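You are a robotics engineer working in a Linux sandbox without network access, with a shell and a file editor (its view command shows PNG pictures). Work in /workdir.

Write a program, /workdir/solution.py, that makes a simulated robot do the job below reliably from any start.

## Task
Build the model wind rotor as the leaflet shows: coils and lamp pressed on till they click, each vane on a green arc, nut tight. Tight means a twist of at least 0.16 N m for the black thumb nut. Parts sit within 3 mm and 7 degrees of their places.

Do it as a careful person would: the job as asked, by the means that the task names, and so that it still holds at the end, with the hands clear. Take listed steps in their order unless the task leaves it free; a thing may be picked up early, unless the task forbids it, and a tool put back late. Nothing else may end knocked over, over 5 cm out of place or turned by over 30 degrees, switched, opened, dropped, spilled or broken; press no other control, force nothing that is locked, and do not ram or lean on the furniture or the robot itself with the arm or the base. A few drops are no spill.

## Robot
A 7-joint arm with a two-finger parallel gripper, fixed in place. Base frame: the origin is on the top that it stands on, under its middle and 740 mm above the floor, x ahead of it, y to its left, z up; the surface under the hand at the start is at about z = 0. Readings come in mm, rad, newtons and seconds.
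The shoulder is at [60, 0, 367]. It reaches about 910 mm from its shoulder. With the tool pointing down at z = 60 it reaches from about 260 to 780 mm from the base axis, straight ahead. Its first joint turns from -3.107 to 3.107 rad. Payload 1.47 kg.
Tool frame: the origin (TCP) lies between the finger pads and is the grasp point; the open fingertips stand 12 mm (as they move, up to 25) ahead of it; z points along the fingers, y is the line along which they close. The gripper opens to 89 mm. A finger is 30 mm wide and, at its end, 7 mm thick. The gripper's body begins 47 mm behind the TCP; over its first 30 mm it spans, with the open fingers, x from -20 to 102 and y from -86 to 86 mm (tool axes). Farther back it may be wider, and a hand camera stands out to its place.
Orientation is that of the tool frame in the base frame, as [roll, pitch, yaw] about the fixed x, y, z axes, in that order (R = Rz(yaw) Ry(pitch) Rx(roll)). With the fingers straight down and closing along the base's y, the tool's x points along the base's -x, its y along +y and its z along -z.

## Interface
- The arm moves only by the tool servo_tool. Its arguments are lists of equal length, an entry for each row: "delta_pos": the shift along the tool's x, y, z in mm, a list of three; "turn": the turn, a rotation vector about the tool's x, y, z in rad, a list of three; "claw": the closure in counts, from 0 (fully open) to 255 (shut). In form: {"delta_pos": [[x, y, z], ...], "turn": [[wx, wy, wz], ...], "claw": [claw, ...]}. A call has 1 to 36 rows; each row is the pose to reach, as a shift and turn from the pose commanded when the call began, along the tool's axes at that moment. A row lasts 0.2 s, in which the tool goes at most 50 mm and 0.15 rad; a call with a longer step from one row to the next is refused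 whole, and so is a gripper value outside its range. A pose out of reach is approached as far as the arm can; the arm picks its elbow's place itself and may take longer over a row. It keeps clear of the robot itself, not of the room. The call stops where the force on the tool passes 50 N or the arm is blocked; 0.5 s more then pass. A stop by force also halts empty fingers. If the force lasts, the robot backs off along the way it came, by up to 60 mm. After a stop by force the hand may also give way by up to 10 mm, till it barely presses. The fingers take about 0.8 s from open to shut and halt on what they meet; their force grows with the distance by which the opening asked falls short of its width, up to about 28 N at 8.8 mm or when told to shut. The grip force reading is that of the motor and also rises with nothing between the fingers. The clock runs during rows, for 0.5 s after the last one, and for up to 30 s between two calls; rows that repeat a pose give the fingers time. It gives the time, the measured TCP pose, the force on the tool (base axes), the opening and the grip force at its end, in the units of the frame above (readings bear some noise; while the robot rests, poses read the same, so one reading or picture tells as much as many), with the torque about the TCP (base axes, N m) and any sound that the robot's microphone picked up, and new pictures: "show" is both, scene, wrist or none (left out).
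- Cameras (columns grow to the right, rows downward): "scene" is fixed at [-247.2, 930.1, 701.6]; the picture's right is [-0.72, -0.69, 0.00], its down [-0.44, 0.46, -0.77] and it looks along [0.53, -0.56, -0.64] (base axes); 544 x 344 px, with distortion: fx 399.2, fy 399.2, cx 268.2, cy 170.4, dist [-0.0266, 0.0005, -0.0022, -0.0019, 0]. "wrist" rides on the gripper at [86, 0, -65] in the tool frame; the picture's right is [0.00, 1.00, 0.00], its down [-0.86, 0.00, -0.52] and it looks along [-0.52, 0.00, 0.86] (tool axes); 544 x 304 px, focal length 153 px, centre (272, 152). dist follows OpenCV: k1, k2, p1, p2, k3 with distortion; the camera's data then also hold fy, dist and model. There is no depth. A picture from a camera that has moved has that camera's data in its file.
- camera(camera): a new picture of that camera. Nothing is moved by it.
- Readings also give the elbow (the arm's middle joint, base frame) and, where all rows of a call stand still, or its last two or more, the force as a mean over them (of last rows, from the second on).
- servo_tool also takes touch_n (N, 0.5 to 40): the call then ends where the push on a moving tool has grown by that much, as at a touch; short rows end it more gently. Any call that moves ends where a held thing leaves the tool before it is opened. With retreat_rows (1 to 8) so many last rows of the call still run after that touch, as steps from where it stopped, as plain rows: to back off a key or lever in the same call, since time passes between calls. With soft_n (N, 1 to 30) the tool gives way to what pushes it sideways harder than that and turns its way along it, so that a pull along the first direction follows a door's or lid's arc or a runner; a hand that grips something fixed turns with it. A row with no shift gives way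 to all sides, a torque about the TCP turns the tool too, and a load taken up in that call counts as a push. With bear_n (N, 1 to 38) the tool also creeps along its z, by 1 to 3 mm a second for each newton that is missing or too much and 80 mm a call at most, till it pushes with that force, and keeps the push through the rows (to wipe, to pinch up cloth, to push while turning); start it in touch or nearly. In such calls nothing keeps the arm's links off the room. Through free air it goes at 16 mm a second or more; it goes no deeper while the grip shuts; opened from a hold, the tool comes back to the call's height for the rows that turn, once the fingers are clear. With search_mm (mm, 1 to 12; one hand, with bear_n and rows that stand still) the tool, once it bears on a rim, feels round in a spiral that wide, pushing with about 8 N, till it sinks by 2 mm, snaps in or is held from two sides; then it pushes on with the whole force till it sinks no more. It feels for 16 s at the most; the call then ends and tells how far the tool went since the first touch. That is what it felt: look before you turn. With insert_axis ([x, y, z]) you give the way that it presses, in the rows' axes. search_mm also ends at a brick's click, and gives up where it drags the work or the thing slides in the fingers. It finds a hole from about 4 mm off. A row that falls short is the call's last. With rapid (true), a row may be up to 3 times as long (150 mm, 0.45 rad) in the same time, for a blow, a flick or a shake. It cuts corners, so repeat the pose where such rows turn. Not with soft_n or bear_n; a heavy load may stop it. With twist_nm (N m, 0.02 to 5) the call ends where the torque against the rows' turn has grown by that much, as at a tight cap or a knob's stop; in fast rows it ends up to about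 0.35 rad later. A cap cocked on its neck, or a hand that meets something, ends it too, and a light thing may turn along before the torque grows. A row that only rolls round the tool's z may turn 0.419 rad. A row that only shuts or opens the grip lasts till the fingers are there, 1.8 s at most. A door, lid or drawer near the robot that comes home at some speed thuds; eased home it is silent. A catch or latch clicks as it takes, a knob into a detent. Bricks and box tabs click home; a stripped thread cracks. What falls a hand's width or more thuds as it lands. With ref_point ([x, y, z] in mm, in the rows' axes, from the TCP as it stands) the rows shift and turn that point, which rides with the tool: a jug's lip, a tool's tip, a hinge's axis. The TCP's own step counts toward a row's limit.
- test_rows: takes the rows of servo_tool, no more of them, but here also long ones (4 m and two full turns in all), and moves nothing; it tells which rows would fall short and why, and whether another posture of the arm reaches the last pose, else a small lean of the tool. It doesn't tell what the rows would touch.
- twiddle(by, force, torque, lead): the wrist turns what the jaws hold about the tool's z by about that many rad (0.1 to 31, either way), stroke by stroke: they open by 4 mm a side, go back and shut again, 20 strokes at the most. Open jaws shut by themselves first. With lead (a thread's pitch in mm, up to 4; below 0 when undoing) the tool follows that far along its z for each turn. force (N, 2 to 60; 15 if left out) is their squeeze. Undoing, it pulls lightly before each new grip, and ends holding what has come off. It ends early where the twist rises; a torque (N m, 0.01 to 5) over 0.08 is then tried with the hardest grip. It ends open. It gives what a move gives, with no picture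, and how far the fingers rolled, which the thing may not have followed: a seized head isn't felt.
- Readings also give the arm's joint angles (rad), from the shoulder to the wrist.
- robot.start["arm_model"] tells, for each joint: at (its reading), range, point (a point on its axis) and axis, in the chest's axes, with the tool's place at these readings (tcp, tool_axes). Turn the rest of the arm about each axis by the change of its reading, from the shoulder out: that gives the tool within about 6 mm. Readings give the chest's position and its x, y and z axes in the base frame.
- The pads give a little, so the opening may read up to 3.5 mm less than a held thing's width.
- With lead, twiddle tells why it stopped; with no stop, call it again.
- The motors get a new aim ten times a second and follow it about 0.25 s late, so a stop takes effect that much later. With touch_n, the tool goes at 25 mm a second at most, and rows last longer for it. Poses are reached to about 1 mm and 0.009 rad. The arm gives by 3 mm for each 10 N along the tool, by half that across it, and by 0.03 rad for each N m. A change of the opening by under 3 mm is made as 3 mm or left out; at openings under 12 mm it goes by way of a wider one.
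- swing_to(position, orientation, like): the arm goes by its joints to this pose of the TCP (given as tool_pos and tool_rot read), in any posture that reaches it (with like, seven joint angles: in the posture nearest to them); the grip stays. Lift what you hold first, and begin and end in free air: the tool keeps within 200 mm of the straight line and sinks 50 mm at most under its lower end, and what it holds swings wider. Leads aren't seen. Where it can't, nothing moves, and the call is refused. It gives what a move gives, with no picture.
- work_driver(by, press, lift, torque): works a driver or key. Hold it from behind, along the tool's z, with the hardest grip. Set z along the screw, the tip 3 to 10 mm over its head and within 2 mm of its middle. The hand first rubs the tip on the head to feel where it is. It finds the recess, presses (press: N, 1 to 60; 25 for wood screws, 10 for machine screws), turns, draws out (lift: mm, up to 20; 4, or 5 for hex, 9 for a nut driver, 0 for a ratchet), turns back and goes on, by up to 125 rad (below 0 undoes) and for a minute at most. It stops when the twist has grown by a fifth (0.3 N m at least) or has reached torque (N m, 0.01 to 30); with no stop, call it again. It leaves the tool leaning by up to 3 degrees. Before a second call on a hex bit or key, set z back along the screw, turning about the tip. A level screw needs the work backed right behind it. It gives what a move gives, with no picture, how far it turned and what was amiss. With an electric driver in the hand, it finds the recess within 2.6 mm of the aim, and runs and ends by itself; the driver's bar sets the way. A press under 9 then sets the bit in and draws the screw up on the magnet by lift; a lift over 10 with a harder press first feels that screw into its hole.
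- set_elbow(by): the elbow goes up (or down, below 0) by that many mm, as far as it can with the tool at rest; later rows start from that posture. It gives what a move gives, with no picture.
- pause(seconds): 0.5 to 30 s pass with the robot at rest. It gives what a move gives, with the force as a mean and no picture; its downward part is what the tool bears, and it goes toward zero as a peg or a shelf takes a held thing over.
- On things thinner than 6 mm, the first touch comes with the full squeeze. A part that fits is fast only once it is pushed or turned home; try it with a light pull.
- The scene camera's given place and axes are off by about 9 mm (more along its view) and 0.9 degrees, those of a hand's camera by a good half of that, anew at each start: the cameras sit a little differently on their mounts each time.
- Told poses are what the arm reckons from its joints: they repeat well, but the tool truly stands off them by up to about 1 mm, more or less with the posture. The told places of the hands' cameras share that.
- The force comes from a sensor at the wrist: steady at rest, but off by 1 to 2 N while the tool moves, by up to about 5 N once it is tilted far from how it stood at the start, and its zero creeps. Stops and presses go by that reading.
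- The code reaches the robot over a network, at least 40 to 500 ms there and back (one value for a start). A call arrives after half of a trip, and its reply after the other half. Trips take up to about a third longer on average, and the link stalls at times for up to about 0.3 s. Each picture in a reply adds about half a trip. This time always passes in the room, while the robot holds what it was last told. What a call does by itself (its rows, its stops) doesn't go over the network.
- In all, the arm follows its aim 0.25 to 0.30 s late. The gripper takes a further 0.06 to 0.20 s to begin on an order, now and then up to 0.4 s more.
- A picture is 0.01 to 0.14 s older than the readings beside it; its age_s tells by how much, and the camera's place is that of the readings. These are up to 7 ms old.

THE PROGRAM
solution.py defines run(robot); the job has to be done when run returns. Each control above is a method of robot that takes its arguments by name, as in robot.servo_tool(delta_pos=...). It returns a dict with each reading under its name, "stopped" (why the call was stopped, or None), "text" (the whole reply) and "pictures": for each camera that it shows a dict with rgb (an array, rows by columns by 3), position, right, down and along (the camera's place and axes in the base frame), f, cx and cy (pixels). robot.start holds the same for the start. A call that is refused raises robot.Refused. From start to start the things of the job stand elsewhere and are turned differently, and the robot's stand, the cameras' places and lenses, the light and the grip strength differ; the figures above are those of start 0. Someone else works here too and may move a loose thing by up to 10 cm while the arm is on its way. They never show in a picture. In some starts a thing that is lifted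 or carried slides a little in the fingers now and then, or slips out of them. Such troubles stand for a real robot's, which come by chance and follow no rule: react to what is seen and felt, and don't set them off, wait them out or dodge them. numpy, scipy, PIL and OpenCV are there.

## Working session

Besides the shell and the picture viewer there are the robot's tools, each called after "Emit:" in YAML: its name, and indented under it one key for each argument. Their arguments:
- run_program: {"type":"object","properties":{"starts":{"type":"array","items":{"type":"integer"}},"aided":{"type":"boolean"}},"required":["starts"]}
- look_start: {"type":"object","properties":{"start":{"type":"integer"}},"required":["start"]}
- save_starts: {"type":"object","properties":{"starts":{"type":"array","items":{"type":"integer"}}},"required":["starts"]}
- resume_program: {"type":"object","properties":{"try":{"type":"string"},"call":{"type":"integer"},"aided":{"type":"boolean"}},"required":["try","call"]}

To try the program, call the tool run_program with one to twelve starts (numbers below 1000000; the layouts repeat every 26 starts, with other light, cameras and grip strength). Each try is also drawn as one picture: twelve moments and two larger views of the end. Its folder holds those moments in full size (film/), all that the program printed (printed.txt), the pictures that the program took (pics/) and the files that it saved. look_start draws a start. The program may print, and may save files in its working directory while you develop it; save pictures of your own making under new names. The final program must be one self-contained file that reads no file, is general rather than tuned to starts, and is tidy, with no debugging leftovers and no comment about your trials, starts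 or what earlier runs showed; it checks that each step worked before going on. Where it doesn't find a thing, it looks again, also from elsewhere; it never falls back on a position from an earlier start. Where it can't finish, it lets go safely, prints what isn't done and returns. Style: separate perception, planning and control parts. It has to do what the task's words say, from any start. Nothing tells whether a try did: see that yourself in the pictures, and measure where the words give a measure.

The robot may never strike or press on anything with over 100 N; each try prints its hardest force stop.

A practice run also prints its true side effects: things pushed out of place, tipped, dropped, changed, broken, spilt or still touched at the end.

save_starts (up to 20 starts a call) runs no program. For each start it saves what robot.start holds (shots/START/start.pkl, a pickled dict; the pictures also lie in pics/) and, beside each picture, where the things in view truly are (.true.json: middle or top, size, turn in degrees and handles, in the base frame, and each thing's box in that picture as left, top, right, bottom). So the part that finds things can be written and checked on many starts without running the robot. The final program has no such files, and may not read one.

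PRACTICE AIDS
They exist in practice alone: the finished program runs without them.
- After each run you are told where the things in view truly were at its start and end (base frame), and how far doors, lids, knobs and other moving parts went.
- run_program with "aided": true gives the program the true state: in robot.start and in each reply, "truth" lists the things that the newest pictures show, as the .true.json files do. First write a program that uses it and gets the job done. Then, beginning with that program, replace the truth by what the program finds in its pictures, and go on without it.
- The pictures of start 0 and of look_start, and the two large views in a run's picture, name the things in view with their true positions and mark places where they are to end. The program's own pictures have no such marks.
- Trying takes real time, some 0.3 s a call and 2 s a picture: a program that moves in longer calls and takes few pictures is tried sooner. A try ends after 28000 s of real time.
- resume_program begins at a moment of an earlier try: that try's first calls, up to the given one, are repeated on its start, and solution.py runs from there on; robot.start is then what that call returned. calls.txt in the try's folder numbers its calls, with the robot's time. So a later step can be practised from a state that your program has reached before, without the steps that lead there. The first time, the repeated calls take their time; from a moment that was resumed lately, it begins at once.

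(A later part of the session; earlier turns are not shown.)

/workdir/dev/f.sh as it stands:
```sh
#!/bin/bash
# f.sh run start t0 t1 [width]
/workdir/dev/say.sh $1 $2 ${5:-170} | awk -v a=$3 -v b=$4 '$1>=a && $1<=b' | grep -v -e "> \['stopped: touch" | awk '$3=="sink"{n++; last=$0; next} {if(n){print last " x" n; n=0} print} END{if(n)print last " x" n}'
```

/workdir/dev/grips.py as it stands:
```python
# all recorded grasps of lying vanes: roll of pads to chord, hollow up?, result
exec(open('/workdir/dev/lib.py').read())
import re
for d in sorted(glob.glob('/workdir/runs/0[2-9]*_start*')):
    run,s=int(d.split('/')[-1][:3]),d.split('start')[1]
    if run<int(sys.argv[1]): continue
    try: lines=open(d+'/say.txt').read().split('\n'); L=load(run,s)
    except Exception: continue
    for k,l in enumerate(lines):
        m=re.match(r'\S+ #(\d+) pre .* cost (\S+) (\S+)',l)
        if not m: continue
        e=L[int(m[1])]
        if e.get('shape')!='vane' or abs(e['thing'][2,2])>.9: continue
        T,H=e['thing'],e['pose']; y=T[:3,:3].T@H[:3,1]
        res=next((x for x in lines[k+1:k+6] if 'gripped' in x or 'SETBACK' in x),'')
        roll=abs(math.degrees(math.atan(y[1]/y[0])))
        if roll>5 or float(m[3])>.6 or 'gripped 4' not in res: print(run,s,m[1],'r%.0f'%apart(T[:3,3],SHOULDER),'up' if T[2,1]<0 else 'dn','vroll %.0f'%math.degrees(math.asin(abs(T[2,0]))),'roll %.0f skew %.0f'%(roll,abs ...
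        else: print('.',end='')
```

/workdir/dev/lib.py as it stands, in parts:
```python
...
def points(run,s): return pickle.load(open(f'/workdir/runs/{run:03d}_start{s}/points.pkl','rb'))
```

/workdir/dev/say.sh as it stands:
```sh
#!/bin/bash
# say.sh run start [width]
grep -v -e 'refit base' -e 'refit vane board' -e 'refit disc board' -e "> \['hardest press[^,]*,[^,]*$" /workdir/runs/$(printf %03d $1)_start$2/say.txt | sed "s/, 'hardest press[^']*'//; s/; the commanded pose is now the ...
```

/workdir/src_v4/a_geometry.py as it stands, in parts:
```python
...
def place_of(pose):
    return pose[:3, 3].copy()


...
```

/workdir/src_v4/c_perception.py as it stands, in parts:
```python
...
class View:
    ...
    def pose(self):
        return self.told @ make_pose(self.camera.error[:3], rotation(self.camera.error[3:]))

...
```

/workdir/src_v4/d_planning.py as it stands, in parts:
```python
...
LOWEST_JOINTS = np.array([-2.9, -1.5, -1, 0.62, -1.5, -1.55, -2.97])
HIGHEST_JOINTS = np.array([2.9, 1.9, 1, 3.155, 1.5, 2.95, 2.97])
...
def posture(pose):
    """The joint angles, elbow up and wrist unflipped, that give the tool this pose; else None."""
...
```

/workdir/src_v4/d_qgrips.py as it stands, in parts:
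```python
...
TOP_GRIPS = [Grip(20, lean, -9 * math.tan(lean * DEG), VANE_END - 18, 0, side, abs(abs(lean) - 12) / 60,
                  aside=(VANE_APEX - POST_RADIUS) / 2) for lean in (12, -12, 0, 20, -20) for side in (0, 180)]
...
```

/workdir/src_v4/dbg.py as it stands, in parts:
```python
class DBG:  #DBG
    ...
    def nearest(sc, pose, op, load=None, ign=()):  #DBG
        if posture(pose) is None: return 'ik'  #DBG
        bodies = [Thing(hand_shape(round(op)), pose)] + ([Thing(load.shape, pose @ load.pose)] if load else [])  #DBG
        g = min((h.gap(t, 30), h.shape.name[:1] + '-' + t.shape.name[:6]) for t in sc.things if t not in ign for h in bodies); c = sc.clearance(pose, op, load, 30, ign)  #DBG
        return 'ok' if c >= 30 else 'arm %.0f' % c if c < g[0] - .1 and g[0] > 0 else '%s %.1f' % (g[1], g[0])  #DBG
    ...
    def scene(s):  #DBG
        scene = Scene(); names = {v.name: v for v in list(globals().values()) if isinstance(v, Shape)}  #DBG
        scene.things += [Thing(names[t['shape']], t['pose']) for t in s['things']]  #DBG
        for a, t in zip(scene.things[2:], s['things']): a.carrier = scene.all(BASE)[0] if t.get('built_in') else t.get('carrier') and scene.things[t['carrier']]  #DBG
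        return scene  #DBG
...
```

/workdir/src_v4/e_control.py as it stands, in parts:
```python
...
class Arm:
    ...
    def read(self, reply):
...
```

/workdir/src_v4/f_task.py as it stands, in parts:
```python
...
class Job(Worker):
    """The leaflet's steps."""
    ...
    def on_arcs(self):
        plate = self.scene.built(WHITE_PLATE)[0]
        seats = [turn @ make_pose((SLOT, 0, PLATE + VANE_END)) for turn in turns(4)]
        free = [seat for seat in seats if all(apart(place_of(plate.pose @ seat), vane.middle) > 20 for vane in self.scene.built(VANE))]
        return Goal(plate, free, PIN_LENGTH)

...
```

```bash
cd /workdir; cat > /tmp/w.py <<'EOF'
exec(open('/workdir/dev/lib.py').read())
for s in 79,103:
    j=Job.__new__(Job); j.scene=sc=DBG.scene(points(23,s)[13]); g=j.on_arcs()
    for grip in TOP_GRIPS:
        e=g.anchor.pose@g.seats[0]@grip.pose
        lo,hi=LOWEST_JOINTS.copy(),HIGHEST_JOINTS.copy(); r=DBG.nearest(sc,e,30); LOWEST_JOINTS[:]=-9; HIGHEST_JOINTS[:]=9
        print(s,place_of(e).round(),e[:3,2].round(1),r,posture(e),DBG.nearest(sc,e,30)); LOWEST_JOINTS[:]=lo; HIGHEST_JOINTS[:]=hi
EOF
python3 /tmp/w.py; python3 dev/grips.py 23 | grep -v "gripped 4[2-5]"; dev/f.sh 23 74 1213 1455 200 | grep -E "inspect|pre|gripped|SETB|load|touched"; dev/f.sh 23 84 761 1045 200 | grep -E "inspect|pre|gripped|SETB|load|sink|heard|touched"
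```

```text
79 [194.  24. 150.] [ 0.2  0.1 -1. ] ik None ik
79 [200.  26. 150.] [-0.2 -0.1 -1. ] ik [ 0.2  -0.76  0.    3.19 -0.02  0.92 -0.05] arm -12
79 [200.  26. 150.] [-0.2 -0.1 -1. ] ik [ 0.2  -0.76  0.    3.19 -0.02  0.92  3.09] h-robot' -4.7
79 [194.  24. 150.] [ 0.2  0.1 -1. ] ik None ik
79 [197.  25. 150.] [ 0.  0. -1.] ik None ik
79 [197.  25. 150.] [ 0.  0. -1.] ik None ik
79 [192.  24. 149.] [ 0.3  0.1 -0.9] ik None ik
79 [202.  26. 149.] [-0.3 -0.1 -0.9] h-base -1.3 [ 0.21 -0.51  0.    3.06 -0.02  0.94 -0.04] h-base -1.3
79 [202.  26. 149.] [-0.3 -0.1 -0.9] ik [ 0.21 -0.51  0.    3.06 -0.02  0.94  3.11] h-base 1.6
79 [192.  24. 149.] [ 0.3  0.1 -0.9] ik None ik
103 [ 222. -133.  150.] [ 0.2 -0.1 -1. ] ik None ik
103 [ 228. -137.  150.] [-0.2  0.1 -1. ] h-base 4.7 [-0.67 -0.35  0.    2.95 -0.03  0.75 -0.07] h-base 4.7
103 [ 228. -137.  150.] [-0.2  0.1 -1. ] ik [-0.67 -0.35  0.    2.95 -0.03  0.75  3.07] h-base 11.3
103 [ 222. -133.  150.] [ 0.2 -0.1 -1. ] ik None ik
103 [ 225. -135.  150.] [ 0. -0. -1.] ik [-0.68 -0.58  0.    3.14  0.    0.58  3.03] arm 5
103 [ 225. -135.  150.] [ 0. -0. -1.] arm 5 [-0.68 -0.58  0.    3.14  0.    0.58 -0.11] arm 5
103 [ 220. -132.  149.] [ 0.3 -0.2 -0.9] ik None ik
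103 [ 230. -138.  149.] [-0.3  0.2 -0.9] h-base -1.3 [-0.66 -0.2   0.    2.82 -0.04  0.87 -0.06] h-base -1.3
103 [ 230. -138.  149.] [-0.3  0.2 -0.9] ik [-0.66 -0.2   0.    2.82 -0.04  0.87  3.09] h-base 2.0
103 [ 220. -132.  149.] [ 0.3 -0.2 -0.9] ik None ik
23 74 118 r619 dn vroll 1 roll 1 skew 26 cost 1.37 gripped 36.0 [-1.1 0. -1.4] [0. 0.4 9.7]
23 74 123 r610 dn vroll 3 roll 3 skew 0 cost 1.38 gripped 28.8 [1.5 0.5 3.2] [ 0.1 -0.5 7.6]
23 74 128 r613 dn vroll 2 roll 3 skew 26 cost 0.95 gripped 32.0 [-0.7 -0. -1.3] [-0.9 0.3 13.8]
23 78 110 r765 dn vroll 5 roll 2 skew 26 cost 0.72 gripped 0.0 [-1.2 -0.6 -1.3] [-0.6 -2.5 14.4]
23 78 117 r772 dn vroll 9 roll 2 skew 26 cost 0.5 gripped 32.0 [0.2 0.2 0.7] [ 0. -0.1 10.6]
23 78 124 r778 dn vroll 12 roll 1 skew 25 cost 1.38 gripped 34.4 [-2.1 -0.3 -1.6] [-0.5 -1.7 8.9]
23 78 129 r778 dn vroll 11 roll 1 skew 13 cost 1.15 gripped 46.0 [ 1. 0.5 -1.4] [-0.3 -1. 3. ]
1232 #117 inspect vane -> vane 0.76 [324.1 560.1 10.4] [-0.6 1.5 -0.5]  ERR[0.1 0.1 0.4] yaw -0.6 tilt 90
1241 #118 pre 0.78 ERR[0.1 0.1 0.5] yaw -0.5 tilt 90 [1 1.2 0 0.9 0.1 1.3 0.5] cost 3.2 1.37
1249 #118 gripped 36.0 [-1.1 0 -1.4] [0 0.4 9.7]
1252 #118 SETBACK the fingers missed the vane
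1274 #122 inspect vane -> vane 0.76 [322.5 551.5 10.5] [-0.7 -0.4 -0.9]  ERR[-0.5 0.5 0.5] yaw 0.2 tilt 90
1281 #123 pre 0.69 ERR[-0.2 0.2 1 ] yaw 0.1 tilt 90 [0.9 1.3 0 0.8 0.4 1.5 0.9] cost 1.48 1.38
1288 #123 touched [0.6 0.3 2.4] [-0.4 0.3 1 ]
1290 #123 gripped 28.8 [1.5 0.5 3.2] [0.1 -0.5 7.6]
1291 #123 SETBACK the fingers missed the vane
1308 #127 inspect vane -> vane 0.78 [323.4 553.5 10.4] [-1.3 0.1 -2.7]  ERR[-0.6 0.5 0.4] yaw -0.2 tilt 90
1318 #128 pre 0.61 ERR[-0.7 0.3 1.6] yaw -0.3 tilt 90 [1.2 0.9 0 1.4 -0.4 1 -1.1] cost 2.84 0.95
1325 #128 gripped 32.0 [-0.7 -0 -1.3] [-0.9 0.3 13.8]
1328 #128 SETBACK the fingers missed the vane
1345 #132 inspect vane -> vane 0.8 [330.1 560.7 9.6] [-0.5 0.2 0.2]  ERR[0.1 -0.3 -0.4] yaw -0.4 tilt 90
1355 #133 pre 0.63 ERR[0.1 -0.2 -0.2] yaw -0.4 tilt 90 [1.4 1.1 -0 1.1 -0.7 1.3 2.2] cost 0.56 0.5
1364 #133 gripped 43.6 [0.6 0.2 -0.6] [-0.6 0.6 6.9]
1374 #134 load [61, 61, 0, 0] [0 -0 -0] [0 0 -0] ERR[0.4 0.6 1.3] yaw 2.6 tilt 1
1427 #136 inspect vane -> vane 0.11 [339 331.6 57.3] [-6 5.5 0 ] level ERR[67 4.6 41.3] yaw 50.3 tilt 90
1453 #141 inspect vane -> vane 0.84 [272.1 327.5 15.6] [-0.1 -0.2 -0.2]  ERR[0.1 0.5 -0.4] yaw -0.2 tilt 90
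1453 #141 SETBACK a part was not where it had been
770 #75 inspect vane -> vane 0.81 [839 191.2 15.2] [0.3 4.2 -3.2]  ERR[0 -0.8 0.2] yaw 0.8 tilt 90
776 #77 inspect vane -> vane 0.82 [570.3 213.7 16.2] [-0.3 0 -0.5]  ERR[-0.7 -0.3 0.2] yaw -0.3 tilt 90
781 #78 pre 0.86 ERR[-0.7 -0.3 0.4] yaw -0.4 tilt 90 [0.6 1.1 -0 1.1 -0.4 1.4 -0.5] cost 0.73 0.72
788 #78 gripped 43.6 [-0.9 0.3 -1.7] [-0.6 -0.5 0.9]
798 #79 load [7, 11, 0, 0] [0 0 0] [0 -0 -0] ERR[-2.4 1.5 0.3] yaw 9.0 tilt 174
900 #79 sink -1.5 False [1.2 0.2 4.4] [-0.8 -0.4 1.5] x35
928 #81 inspect vane -> vane 0.16 [683.1 232.7 57.3] [-5 -4.6 0 ] level ERR[41.1 -48.3 41.3] yaw -46.7 tilt 90
957 #86 inspect vane -> vane 0.68 [642.5 279.7 15.8] [1 -1 0.8]  ERR[0.5 -1.3 -0.2] yaw -0.1 tilt 90
957 #86 SETBACK a part was not where it had been
974 #90 inspect vane -> vane 0.69 [642.6 280.1 15.8] [-0.1 0.1 1.2]  ERR[0.6 -0.9 -0.2] yaw -0.1 tilt 90
983 #91 pre 0.76 ERR[0.6 -1 -0.4] yaw -0.1 tilt 90 [0.7 0.9 0 1.5 -1 1 2.2] cost 0.2 0.19
991 #91 gripped 43.6 [1.8 -0.1 -1.5] [-0.7 -0.4 0.5]
1002 #92 load [16, 32, 0, 0] [0 1.1 0.7] [4 0 -0] ERR[6.8 -7.2 -1.5] yaw 0.9 tilt 174
1006 #92 sink -2 False [-1 0.7 -1.2] [-0.9 -0.1 0.8] x1
1018 #94 inspect vane -> vane 0.05 [614.8 143.8 57.3] [-0.8 2.8 0 ] level ERR[-48.2 -23.2 41.3] yaw 37.8 tilt 90
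1041 #99 inspect vane -> vane 0.69 [563.2 193.3 16.4] [0.4 0 1.5]  ERR[-0.8 0.3 0.4] yaw -0.1 tilt 90
1041 #99 SETBACK a part was not where it had been
```

```bash
cd /workdir && wc -l src/* && cat src/f_task.py
```

```text
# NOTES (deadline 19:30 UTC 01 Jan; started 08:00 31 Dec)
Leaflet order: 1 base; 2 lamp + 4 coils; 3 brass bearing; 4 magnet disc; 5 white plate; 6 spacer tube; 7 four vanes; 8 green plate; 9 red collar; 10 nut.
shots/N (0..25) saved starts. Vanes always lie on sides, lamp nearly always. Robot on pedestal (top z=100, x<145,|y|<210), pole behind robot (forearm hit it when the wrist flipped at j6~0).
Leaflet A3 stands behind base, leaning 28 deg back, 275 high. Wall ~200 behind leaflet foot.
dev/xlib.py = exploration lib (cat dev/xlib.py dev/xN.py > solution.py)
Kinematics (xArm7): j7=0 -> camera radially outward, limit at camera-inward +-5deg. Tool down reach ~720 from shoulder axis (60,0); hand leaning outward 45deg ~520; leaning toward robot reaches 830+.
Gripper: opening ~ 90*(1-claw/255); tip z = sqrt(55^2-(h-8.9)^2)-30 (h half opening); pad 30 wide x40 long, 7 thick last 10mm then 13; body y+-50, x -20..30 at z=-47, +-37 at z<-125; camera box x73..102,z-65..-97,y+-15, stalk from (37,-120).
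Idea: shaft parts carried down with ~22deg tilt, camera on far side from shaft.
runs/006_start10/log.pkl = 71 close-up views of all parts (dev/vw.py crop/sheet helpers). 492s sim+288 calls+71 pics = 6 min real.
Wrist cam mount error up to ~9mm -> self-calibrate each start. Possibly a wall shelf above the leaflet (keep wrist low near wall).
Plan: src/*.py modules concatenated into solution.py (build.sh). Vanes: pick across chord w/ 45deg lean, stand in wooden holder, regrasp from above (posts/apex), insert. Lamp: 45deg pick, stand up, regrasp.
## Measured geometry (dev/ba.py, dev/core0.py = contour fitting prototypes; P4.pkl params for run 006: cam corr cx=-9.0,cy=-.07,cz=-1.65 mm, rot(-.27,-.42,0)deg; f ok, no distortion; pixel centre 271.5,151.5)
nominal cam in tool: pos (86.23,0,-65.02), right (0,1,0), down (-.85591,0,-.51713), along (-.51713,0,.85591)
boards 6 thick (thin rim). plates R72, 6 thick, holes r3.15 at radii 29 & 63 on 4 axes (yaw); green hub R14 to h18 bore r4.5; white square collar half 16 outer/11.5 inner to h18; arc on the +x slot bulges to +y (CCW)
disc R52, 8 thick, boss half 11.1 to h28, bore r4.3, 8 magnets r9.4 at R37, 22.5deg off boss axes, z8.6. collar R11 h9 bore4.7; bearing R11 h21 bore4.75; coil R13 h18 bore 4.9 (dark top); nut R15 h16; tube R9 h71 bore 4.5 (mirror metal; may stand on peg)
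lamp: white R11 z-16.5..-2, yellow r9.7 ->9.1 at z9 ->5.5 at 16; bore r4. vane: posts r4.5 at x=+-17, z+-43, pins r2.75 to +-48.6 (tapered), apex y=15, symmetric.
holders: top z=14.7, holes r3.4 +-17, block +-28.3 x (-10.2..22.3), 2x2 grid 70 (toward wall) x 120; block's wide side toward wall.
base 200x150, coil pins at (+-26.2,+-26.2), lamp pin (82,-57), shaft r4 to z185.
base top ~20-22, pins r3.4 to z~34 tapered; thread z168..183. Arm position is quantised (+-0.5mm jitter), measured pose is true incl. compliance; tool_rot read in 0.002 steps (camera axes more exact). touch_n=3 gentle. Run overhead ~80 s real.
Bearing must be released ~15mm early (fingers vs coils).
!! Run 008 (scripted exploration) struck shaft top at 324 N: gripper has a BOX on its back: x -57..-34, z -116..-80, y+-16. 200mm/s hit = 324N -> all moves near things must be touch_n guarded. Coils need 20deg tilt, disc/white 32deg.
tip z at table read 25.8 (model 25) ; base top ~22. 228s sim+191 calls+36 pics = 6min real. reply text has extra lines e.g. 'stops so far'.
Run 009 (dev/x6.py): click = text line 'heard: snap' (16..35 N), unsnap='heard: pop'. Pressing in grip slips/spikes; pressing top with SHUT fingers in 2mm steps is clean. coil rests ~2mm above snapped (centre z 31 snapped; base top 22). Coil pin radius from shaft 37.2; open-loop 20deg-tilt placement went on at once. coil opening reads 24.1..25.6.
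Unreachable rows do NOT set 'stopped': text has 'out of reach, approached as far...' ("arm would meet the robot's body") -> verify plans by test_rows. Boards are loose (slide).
Stand (same in base frame at all starts): x -125..145, y -125..215, z 60..100; pole (-85,170) r32. Shelf: underside z~650, front edge 80 in front of leaflet foot.
## Design
a_geometry, b_parts (Shape models), c_perception (View, Chart=top-down multi-view map + template match, contour fit), d_planning (analytic IK j3=0, clearance, route), e_control (Arm), f_task. Lines with '#DBG' are stripped for the final build.
Looks with vertical tool (wide FOV), pre-grasp picture verifies, in-hand picture detects slides. Lamp: tilted grasp straight onto its pin, release, press w/ shut fingers. relocate() when no feasible grasp.
   186 src/a_geometry.py
   234 src/b_parts.py
   183 src/c_perception.py
   381 src/c_search.py
   195 src/d_planning.py
   265 src/d_qgrips.py
    59 src/dbg.py
   125 src/e_control.py
   384 src/e_worker.py
   356 src/f_task.py
  2368 total


# ======================================================================================
# The job
# ======================================================================================

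SEATS = {BEARING: 22, DISC: 43, WHITE_PLATE: 51, TUBE: 71, GREEN_PLATE: 143, COLLAR: 161, NUT: 170}
ORDER = [LAMP, COIL, BEARING, DISC, WHITE_PLATE, TUBE, VANE, GREEN_PLATE, COLLAR, NUT]
ATTEMPTS, SURE_COST = 12, 1.3
THREAD_START, PITCH, NUT_STROKE, TWIST = 8, 1.25, 2.0, 0.23  # mm above the nut's seat, mm, rad, N m


class Job(Worker):
    """The leaflet's steps."""

    tight = False

    @property
    def base(self):
        return self.scene.all(BASE)[0]

    # ---- finding the parts

    def map_table(self, views, wanted):
        scene = Scene()
        take_stock(views, scene, FURNITURE)
        if len(scene.all(*FURNITURE)) < len(FURNITURE):
            raise Setback("the base and the boards weren't found")
        vane_board, disc_board = scene.all(VANE_BOARD) + scene.all(DISC_BOARD)
        if vane_board.pose[:3, 0] @ disc_board.pose[:3, 0] < 0:
            disc_board.pose = disc_board.pose @ spin(EZ * math.pi)
        leaflet = find_leaflet(views, scene)
        scene.things += [leaflet, Thing(BACKDROP, leaflet.pose)]
        take_stock(views, scene, wanted)
        self.scene = scene

    def survey(self):
        """Finds everything on the table, and how the camera truly sits on the hand."""
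        DBG.tag = 'sweep'  #DBG
        views = [self.view()] + self.sweep()
        take_white(views, [self.scene.stand])
        self.map_table(views, [GREEN_PLATE, WHITE_PLATE])
        marks, screens = self.scene.all(GREEN_PLATE, WHITE_PLATE, BASE), self.scene.all(STAND, LEAFLET)
        fit(marks, views, FLAT, (6, 5, 4, 3, 2), screens, calibrate=True)
        self.map_table(views, KIT)
        DBG.say('stock', self.camera.error, DBG.stock[-8:])  #DBG
        if not self.scene.all(GREEN_PLATE):
            raise Setback("the green plate wasn't found")
        DBG.tag = 'green'  #DBG
        plate = self.scene.all(GREEN_PLATE)[0]
        close = self.look(plate.top, 110, 1, -20) + self.look(plate.top, 50, 3)
        if not calibrate(plate, best_views(plate, views, screens, 5), close, self.scene.screens(plate)):
            raise Setback("the views of the green plate don't agree")
        DBG.tag = 'base'  #DBG
        self.map_table(views, KIT)
        close = self.look(at_height(self.base.middle, 80), 150, 3)
        fit([self.base], close, FLAT, (5, 4, 3, 2, 1.5), screens)
        face_base(self.base, close)
        if credit(self.base, close, screens) < 0.35:
            raise Setback("the views of the base don't agree")
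        for thing in self.scene.all(*KIT):
            self.scene.rest(thing)
        DBG.say('base', place_of(self.base.pose), yaw_of(self.base.pose) / DEG, credit(self.base, close), DBG.error(self.base))  #DBG
        if not any(self.inspect(tube) for tube in self.scene.all(TUBE)):
            self.last_seen[TUBE] = self.scene.all(DISC_BOARD)[0].middle
            self.locate(TUBE, self.on_shaft(TUBE))

    def locate(self, shape, goal):
        """Looks for a missing part: where it was last seen, over the whole table, and closely round the furniture."""
        places = [self.last_seen[shape]] if shape in self.last_seen else []
        refuted = []
        for place in places + [None] + [thing.middle for thing in self.scene.all(*FURNITURE)]:
            if len(self.scene.all(shape)) + bool(self.load and self.load.shape is shape) >= KIT.count(shape):
                break
            DBG.tag = 'again'  #DBG
            views = self.sweep() if place is None else self.look(at_height(place, 10), 160, 3, 40)
            for thing in candidates(views, self.scene, shape, goal)[:3]:
                if sum(norm(thing.middle - point) < 12 for point in refuted) < 2:
                    self.scene.things.append(thing)
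                    if self.inspect(thing):
                        return [thing]
                    refuted.append(thing.middle)
        return self.scene.loose(shape)

    def refresh(self, point):
        """Looks again at what is round a point and in the hand, and corrects what is known of it."""
        scene = self.scene
        DBG.tag = 'refresh'  #DBG
        views = self.look(at_height(point, 10), 160, 2, 40)
        for thing in scene.all(*FURNITURE):
            if apart(thing.middle, point) < thing.shape.size + 120 and not self.follow(thing, views) and thing is self.base:
                self.check_base()
        for rotor in scene.built(WHITE_PLATE) or scene.built(DISC):
            if apart(rotor.middle, point) < 190:
                scene.shift(rotor, rotor_turn([rotor] + scene.built(VANE), views, scene.built(TUBE, GREEN_PLATE)))
                self.refit(rotor, rotor, views)
        if self.load:
            self.load.pose = self.load.as_taken
            self.check_load(views, True)
        else:
            self.check_round(point, 150, views)

    def uncover(self, shape):
        """Takes up a vane under which a small part may lie hidden, and tells whether one could be taken."""
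        def room_under(vane):
            return vane.middle[2] + 10 * vane.pose[2, 1] - self.scene.floor(vane.middle)

        for vane in sorted(self.scene.loose(VANE), key=room_under, reverse=True):
            if shape.size < 30 and not vane.upright and self.pick_to_move([vane]):
                self.last_seen[shape] = vane.middle
                return True
        return False

    # ---- getting a part into the hand

    def pick(self, things, grips, goal, most_skew, most_cost=math.inf):
        """Takes whichever of the things is best brought to the goal, and tells whether one could be taken."""
        things = list(things)
        while things:
            options = grasps(self.scene, things, grips, goal, most_skew, most_cost)
            best = next(options, None)
            if not best:
                return False
            thing = best.thing
            if not thing.views:
                if not self.inspect(thing):
                    self.locate(things[0].shape, goal)
                    raise Surprise("a part was not where it had been")
                continue
            same = (grasp for grasp in options if grasp.thing is thing)
            if any(self.take(grasp, goal) for grasp in itertools.chain([best], itertools.islice(same, 4))):
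                return True
            things.remove(thing)
        return False

    def fetch(self, shape, goal):
        """Takes up a part for the goal; if it can't be brought there as it lies, it is first stood up or moved."""
        for _ in range(9):
            if self.load and self.load.goal.anchor is goal.anchor:
                return
            if self.load:
                self.put(self.load.goal)
            things = self.scene.loose(shape) or self.locate(shape, goal)
            if not things:
                if not self.uncover(shape):
                    raise Setback(f"the {shape.name} wasn't found")
            elif not (self.pick(things, GRIPS[shape], goal, 13) or self.pick_to_move(things)
                      or [self.inspect(thing) for thing in things if thing in self.scene.things and not thing.views]
                      or self.make_room(things)):
                break
        raise Setback(f"the {shape.name} can't be taken")

    def pick_to_move(self, things):
        """Takes one of the things to move it, with a sure grip if there is one, and tells whether one could be taken."""
        return any(self.pick(*detour, most_cost) for most_cost in (SURE_COST, math.inf) for detour in detours(self.scene, things))

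    def make_room(self, things):
        """Takes up a neighbour of the things to put it aside, or slides one of them; tells whether that could be done."""
        gaps = {other: min(thing.gap(other, 70) for thing in things) for other in self.scene.loose(*KIT) if other not in things}
        low = [thing for thing in things if thing.top[2] - thing.points[:, 2].min() < 45 and not self.scene.covers(thing)]
        return (any(self.pick_to_move([other]) for other in sorted(gaps, key=gaps.get) if gaps[other] < 70)
                or any(self.pull(thing) for thing in sorted(low, key=lambda thing: remoteness(thing.middle))))

    def set_down(self, failures=0):
        """Stands the load on a free place; failing that, lays it there or lets it go as low as it gets."""
        held = Thing(self.load.shape, self.arm.pose @ self.load.pose)
        ways = detours(self.scene, [held, Thing(held.shape, lying_poses(held.shape)[0])])
        for _, _, goal, _ in itertools.islice(ways, failures, None):
            if any(goal.ranked(self.scene, self.load, self.arm.holds + PLAY)):
                return self.put(goal)
        spot = place_of(free_spots(self.scene, held.middle)[0])
        any(self.go(pose) for pose in itertools.islice(viewpoints(spot, 110, 0, self.arm.joints), 5))
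        self.arm.feel(shifted(self.arm.aim, -EZ * self.arm.aim[2, 3]), 3)
        return self.release(self.arm.pose @ self.load.pose)

    def recover(self, setback, failures):
        """Gets the hand free after a setback, and finds out how things stand."""
        arm, spot = self.arm, place_of(self.arm.pose)
        dropped = self.load if not arm.holds else None
        if dropped:
            self.load, self.last_seen[dropped.shape] = None, spot
            arm.open_to(GRIPS[dropped.shape][0].width + PLAY)
        elif not isinstance(setback, Surprise):
            self.scene.mishaps.append(arm.pose)
        self.back_off()
        self.refresh(spot)
        if self.load and failures > 1:
            self.set_down(failures - 2)
        if dropped:
            self.locate(dropped.shape, dropped.goal)

    # ---- the steps

    def clear_site(self):
        """Moves aside the parts that could no longer be taken once the rotor stands."""
        if self.load:
            self.set_down()
        for thing in self.scene.loose(TUBE, VANE, COLLAR, NUT):
            later = Scene()
            later.things = self.scene.all(TABLE, STAND, BACKDROP, *FURNITURE) + [Thing(ROTOR, self.base.pose)]
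            if apart(thing.middle, self.base.middle) < 260 and thing in self.scene.things:
                if not any(any(grasps(later, *detour)) for detour in detours(later, [thing])) and self.pick_to_move([thing]):
                    self.put(self.load.goal)

    def install(self, shape, goal):
        """Brings a part to the goal, unless one has come down there already, and returns it."""
        for thing in self.scene.loose(shape) if not self.load else ():
            if goal.seat_of(thing) is not None and (thing.views or self.inspect(thing)) and goal.seat_of(thing) is not None:
                return thing
        self.fetch(shape, goal)
        return self.put(goal)

    def goal_for(self, shape):
        if shape in (LAMP, COIL):
            return self.on_pin(([LAMP_PIN] + COIL_PINS)[len(self.scene.built(LAMP, COIL))])
        return self.on_arcs() if shape is VANE else self.on_shaft(shape)

    def on_pin(self, pin):
        return Goal(self.base, [make_pose(pin) @ turn for turn in turns(24)], PIN_TOP - BASE_TOP, 6)

    def on_shaft(self, shape):
        below = {WHITE_PLATE: DISC, GREEN_PLATE: WHITE_PLATE, COLLAR: GREEN_PLATE, NUT: GREEN_PLATE}.get(shape)
        anchor = self.scene.built(below)[0] if below else self.base
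        seats = [make_pose(EZ * (SEATS[shape] - anchor.pose[2, 3])) @ turn for turn in turns(4 if shape in (WHITE_PLATE, GREEN_PLATE) else 24)]
        return Goal(anchor, seats, SHAFT_TOP - SEATS[shape], 15 if shape is BEARING else 0)

    def on_arcs(self):
        plate = self.scene.built(WHITE_PLATE)[0]
        seats = [turn @ make_pose((SLOT, 0, PLATE + VANE_END)) for turn in turns(4)]
        free = [seat for seat in seats if all(apart(place_of(plate.pose @ seat), vane.middle) > 20 for vane in self.scene.built(VANE))]
        return Goal(plate, free, PIN_LENGTH)

    def review(self, part, goal):
        """Looks where the goal's anchor is now, with the part that was put on it, and returns the views."""
        seat = inverse(goal.anchor.pose) @ part.pose
        views = self.check_base()
        self.refit(goal.anchor, goal.anchor, views)
        part.pose = goal.anchor.pose @ seat
        return views

    def clip_on(self, shape, goal):
        part = self.install(shape, goal)
        if not self.arm.clicks:
            self.review(part, goal)
            self.press(part)
        part.carrier, self.arm.clicks = goal.anchor, 0

    def stack(self, shape, goal):
        """Puts a part on the rotor, and looks whether it has come to sit in its place."""
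        part, scene = self.install(shape, goal), self.scene
        views, others = self.review(part, goal), scene.screens(part)
        seen = Thing(shape, part.pose)
        fit([seen], views, [0.5, 0.5, 10, 1e-4, 1e-4, 0.5], (5, 4, 3, 2, 1.5), others)
        DBG.note(thing=seen.pose, shape=shape.name)  #DBG
        DBG.say('review', credit(seen, views, others), seen.middle - part.middle, wrap(yaw_of(seen.pose) - yaw_of(part.pose)) / DEG, DBG.error(part))  #DBG
        if credit(seen, views, others) < 0.3 or goal.seat_of(seen) is None:
            part.pose, part.views = seen.pose, []
            raise Setback(f"the {shape.name} doesn't sit in its place")
        part.pose, part.carrier = make_pose(at_height(place_of(seen.pose), goal.seat_of(seen)[2, 3]), seen.pose), goal.anchor
        if shape is VANE:
            self.check_round(self.base.middle, 80, views, part)

    def start_nut(self, shape, goal):
        """Turns the nut onto its thread under a light press, and tries it with a light pull."""
        arm = self.arm
        self.fetch(shape, goal)
        target = self.bring(goal)
        for share in 0.5, 1:
            arm.roll(share * (-NUT_STROKE - arm.joints[6]))
        self.hover(make_pose(place_of(target), arm.pose @ self.load.pose), goal.rise + 4)
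        self.enter(target, THREAD_START, 3.5)
        for _ in range(2):
            arm.roll(NUT_STROKE, bear_n=5, twist_nm=0.15)
        pose = arm.pose @ self.load.pose
        arm.feel(shifted(arm.pose, EZ * 5), 3, 8)
        DBG.say('started', place_of(pose) - place_of(target), self.height_over(target), arm.force, arm.joints[6])  #DBG
        if self.height_over(pose) > 2.5:
            raise Setback("the nut didn't take the thread")
        self.release(pose, 0).carrier = goal.anchor

    def tighten(self):
        """Spins the nut down till it takes the twist."""
        arm, nut, grip = self.arm, self.scene.built(NUT)[0], GRIPS[NUT][0]
        arm.claw = None
        arm.open_to(grip.width + PLAY)
        options = sorted(all_grasps(nut, [grip], 0), key=lambda grasp: difference(arm.pose, grasp.pose)[1])
        grasp = next((grasp for grasp in options if posture(grasp.pose) is not None and self.go(grasp.above(25))), None)
        if not grasp or not arm.feel(grasp.pose, 3):
            raise Setback("the fingers didn't get round the nut")
        while not self.tight:
            way = nut.pose[2, 3] - SEATS[NUT] + 3
            if way < 0.3:
                raise Setback("the nut turns without getting tight")
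            arm.act("twiddle", by=min(31, 2 * math.pi * way / PITCH), force=15, torque=TWIST, lead=PITCH)
            nut.pose = flat_pose(place_of(arm.pose @ inverse(grip.pose)))
            DBG.say('twiddled', place_of(nut.pose), arm.force, arm.opening)  #DBG
            self.tight = "torque asked" in (arm.reply["stopped"] or "") and nut.pose[2, 3] < SEATS[NUT] + 3
            if not self.tight and (arm.reply["stopped"] or arm.reply["fingers rolled"] < 1):
                raise Setback("the nut didn't run down its thread")
        self.rise_from(nut)

    def lacking(self):
        """The parts that are still to be built in, in the leaflet's order."""
        return [shape for shape in ORDER for _ in range(KIT.count(shape) - len(self.scene.built(shape)))]

    def add_next(self):
        shape = self.lacking()[0]
        {LAMP: self.clip_on, COIL: self.clip_on, NUT: self.start_nut}.get(shape, self.stack)(shape, self.goal_for(shape))

    def build(self):
        if DBG.restore(self): self.survey = self.clear_site = lambda: 0  #DBG
        DBG.checkpoint(self, -1, 'survey')  #DBG
        self.persist(self.survey)
        DBG.checkpoint(self, 0, 'clear')  #DBG
        self.persist(self.clear_site)
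        if DBG.trial: return DBG.trial(self)  #DBG
        for _ in range(2 * len(KIT)):
            if self.lacking():
                DBG.checkpoint(self, 17 - len(self.lacking()), self.lacking()[0].name)  #DBG
                self.persist(self.add_next)
        if not self.lacking():
            self.persist(self.tighten)

    def withdraw(self):
        """Puts down what the hand still holds, and raises it."""
        if self.load:
            self.set_down()
        if not any(self.go(arm_chain(high_posture(self.arm.joints, radius))[1]) for radius in (300, 380, 460)):
            self.back_off()

    def persist(self, work):
        """Does a piece of work, and tries again after setbacks."""
        setback, failures = None, 0
        for _ in range(ATTEMPTS):
            try:
                if setback and self.scene.all(BASE):
                    self.recover(setback, failures)
                work()
                self.scene.mishaps.clear()
                return
            except (Setback, self.arm.robot.Refused) as error:
                DBG.say('SETBACK', error)  #DBG
                setback, failures = error, failures + 1 if self.arm.holds else 0
        raise Setback(setback)


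def run(robot):
    job = Job(robot)
    for work in job.build, functools.partial(job.persist, job.withdraw):
        try:
            work()
        except Setback as setback:
            print("Giving up:", setback)
        finally: DBG.checkpoint(job, 17, 'end'); DBG.save()  #DBG
    lacking = ", ".join(shape.name for shape in job.lacking())
    print(f"Not built in: {lacking}." if lacking else "The rotor is built." if job.tight else "The nut isn't tight.")
```

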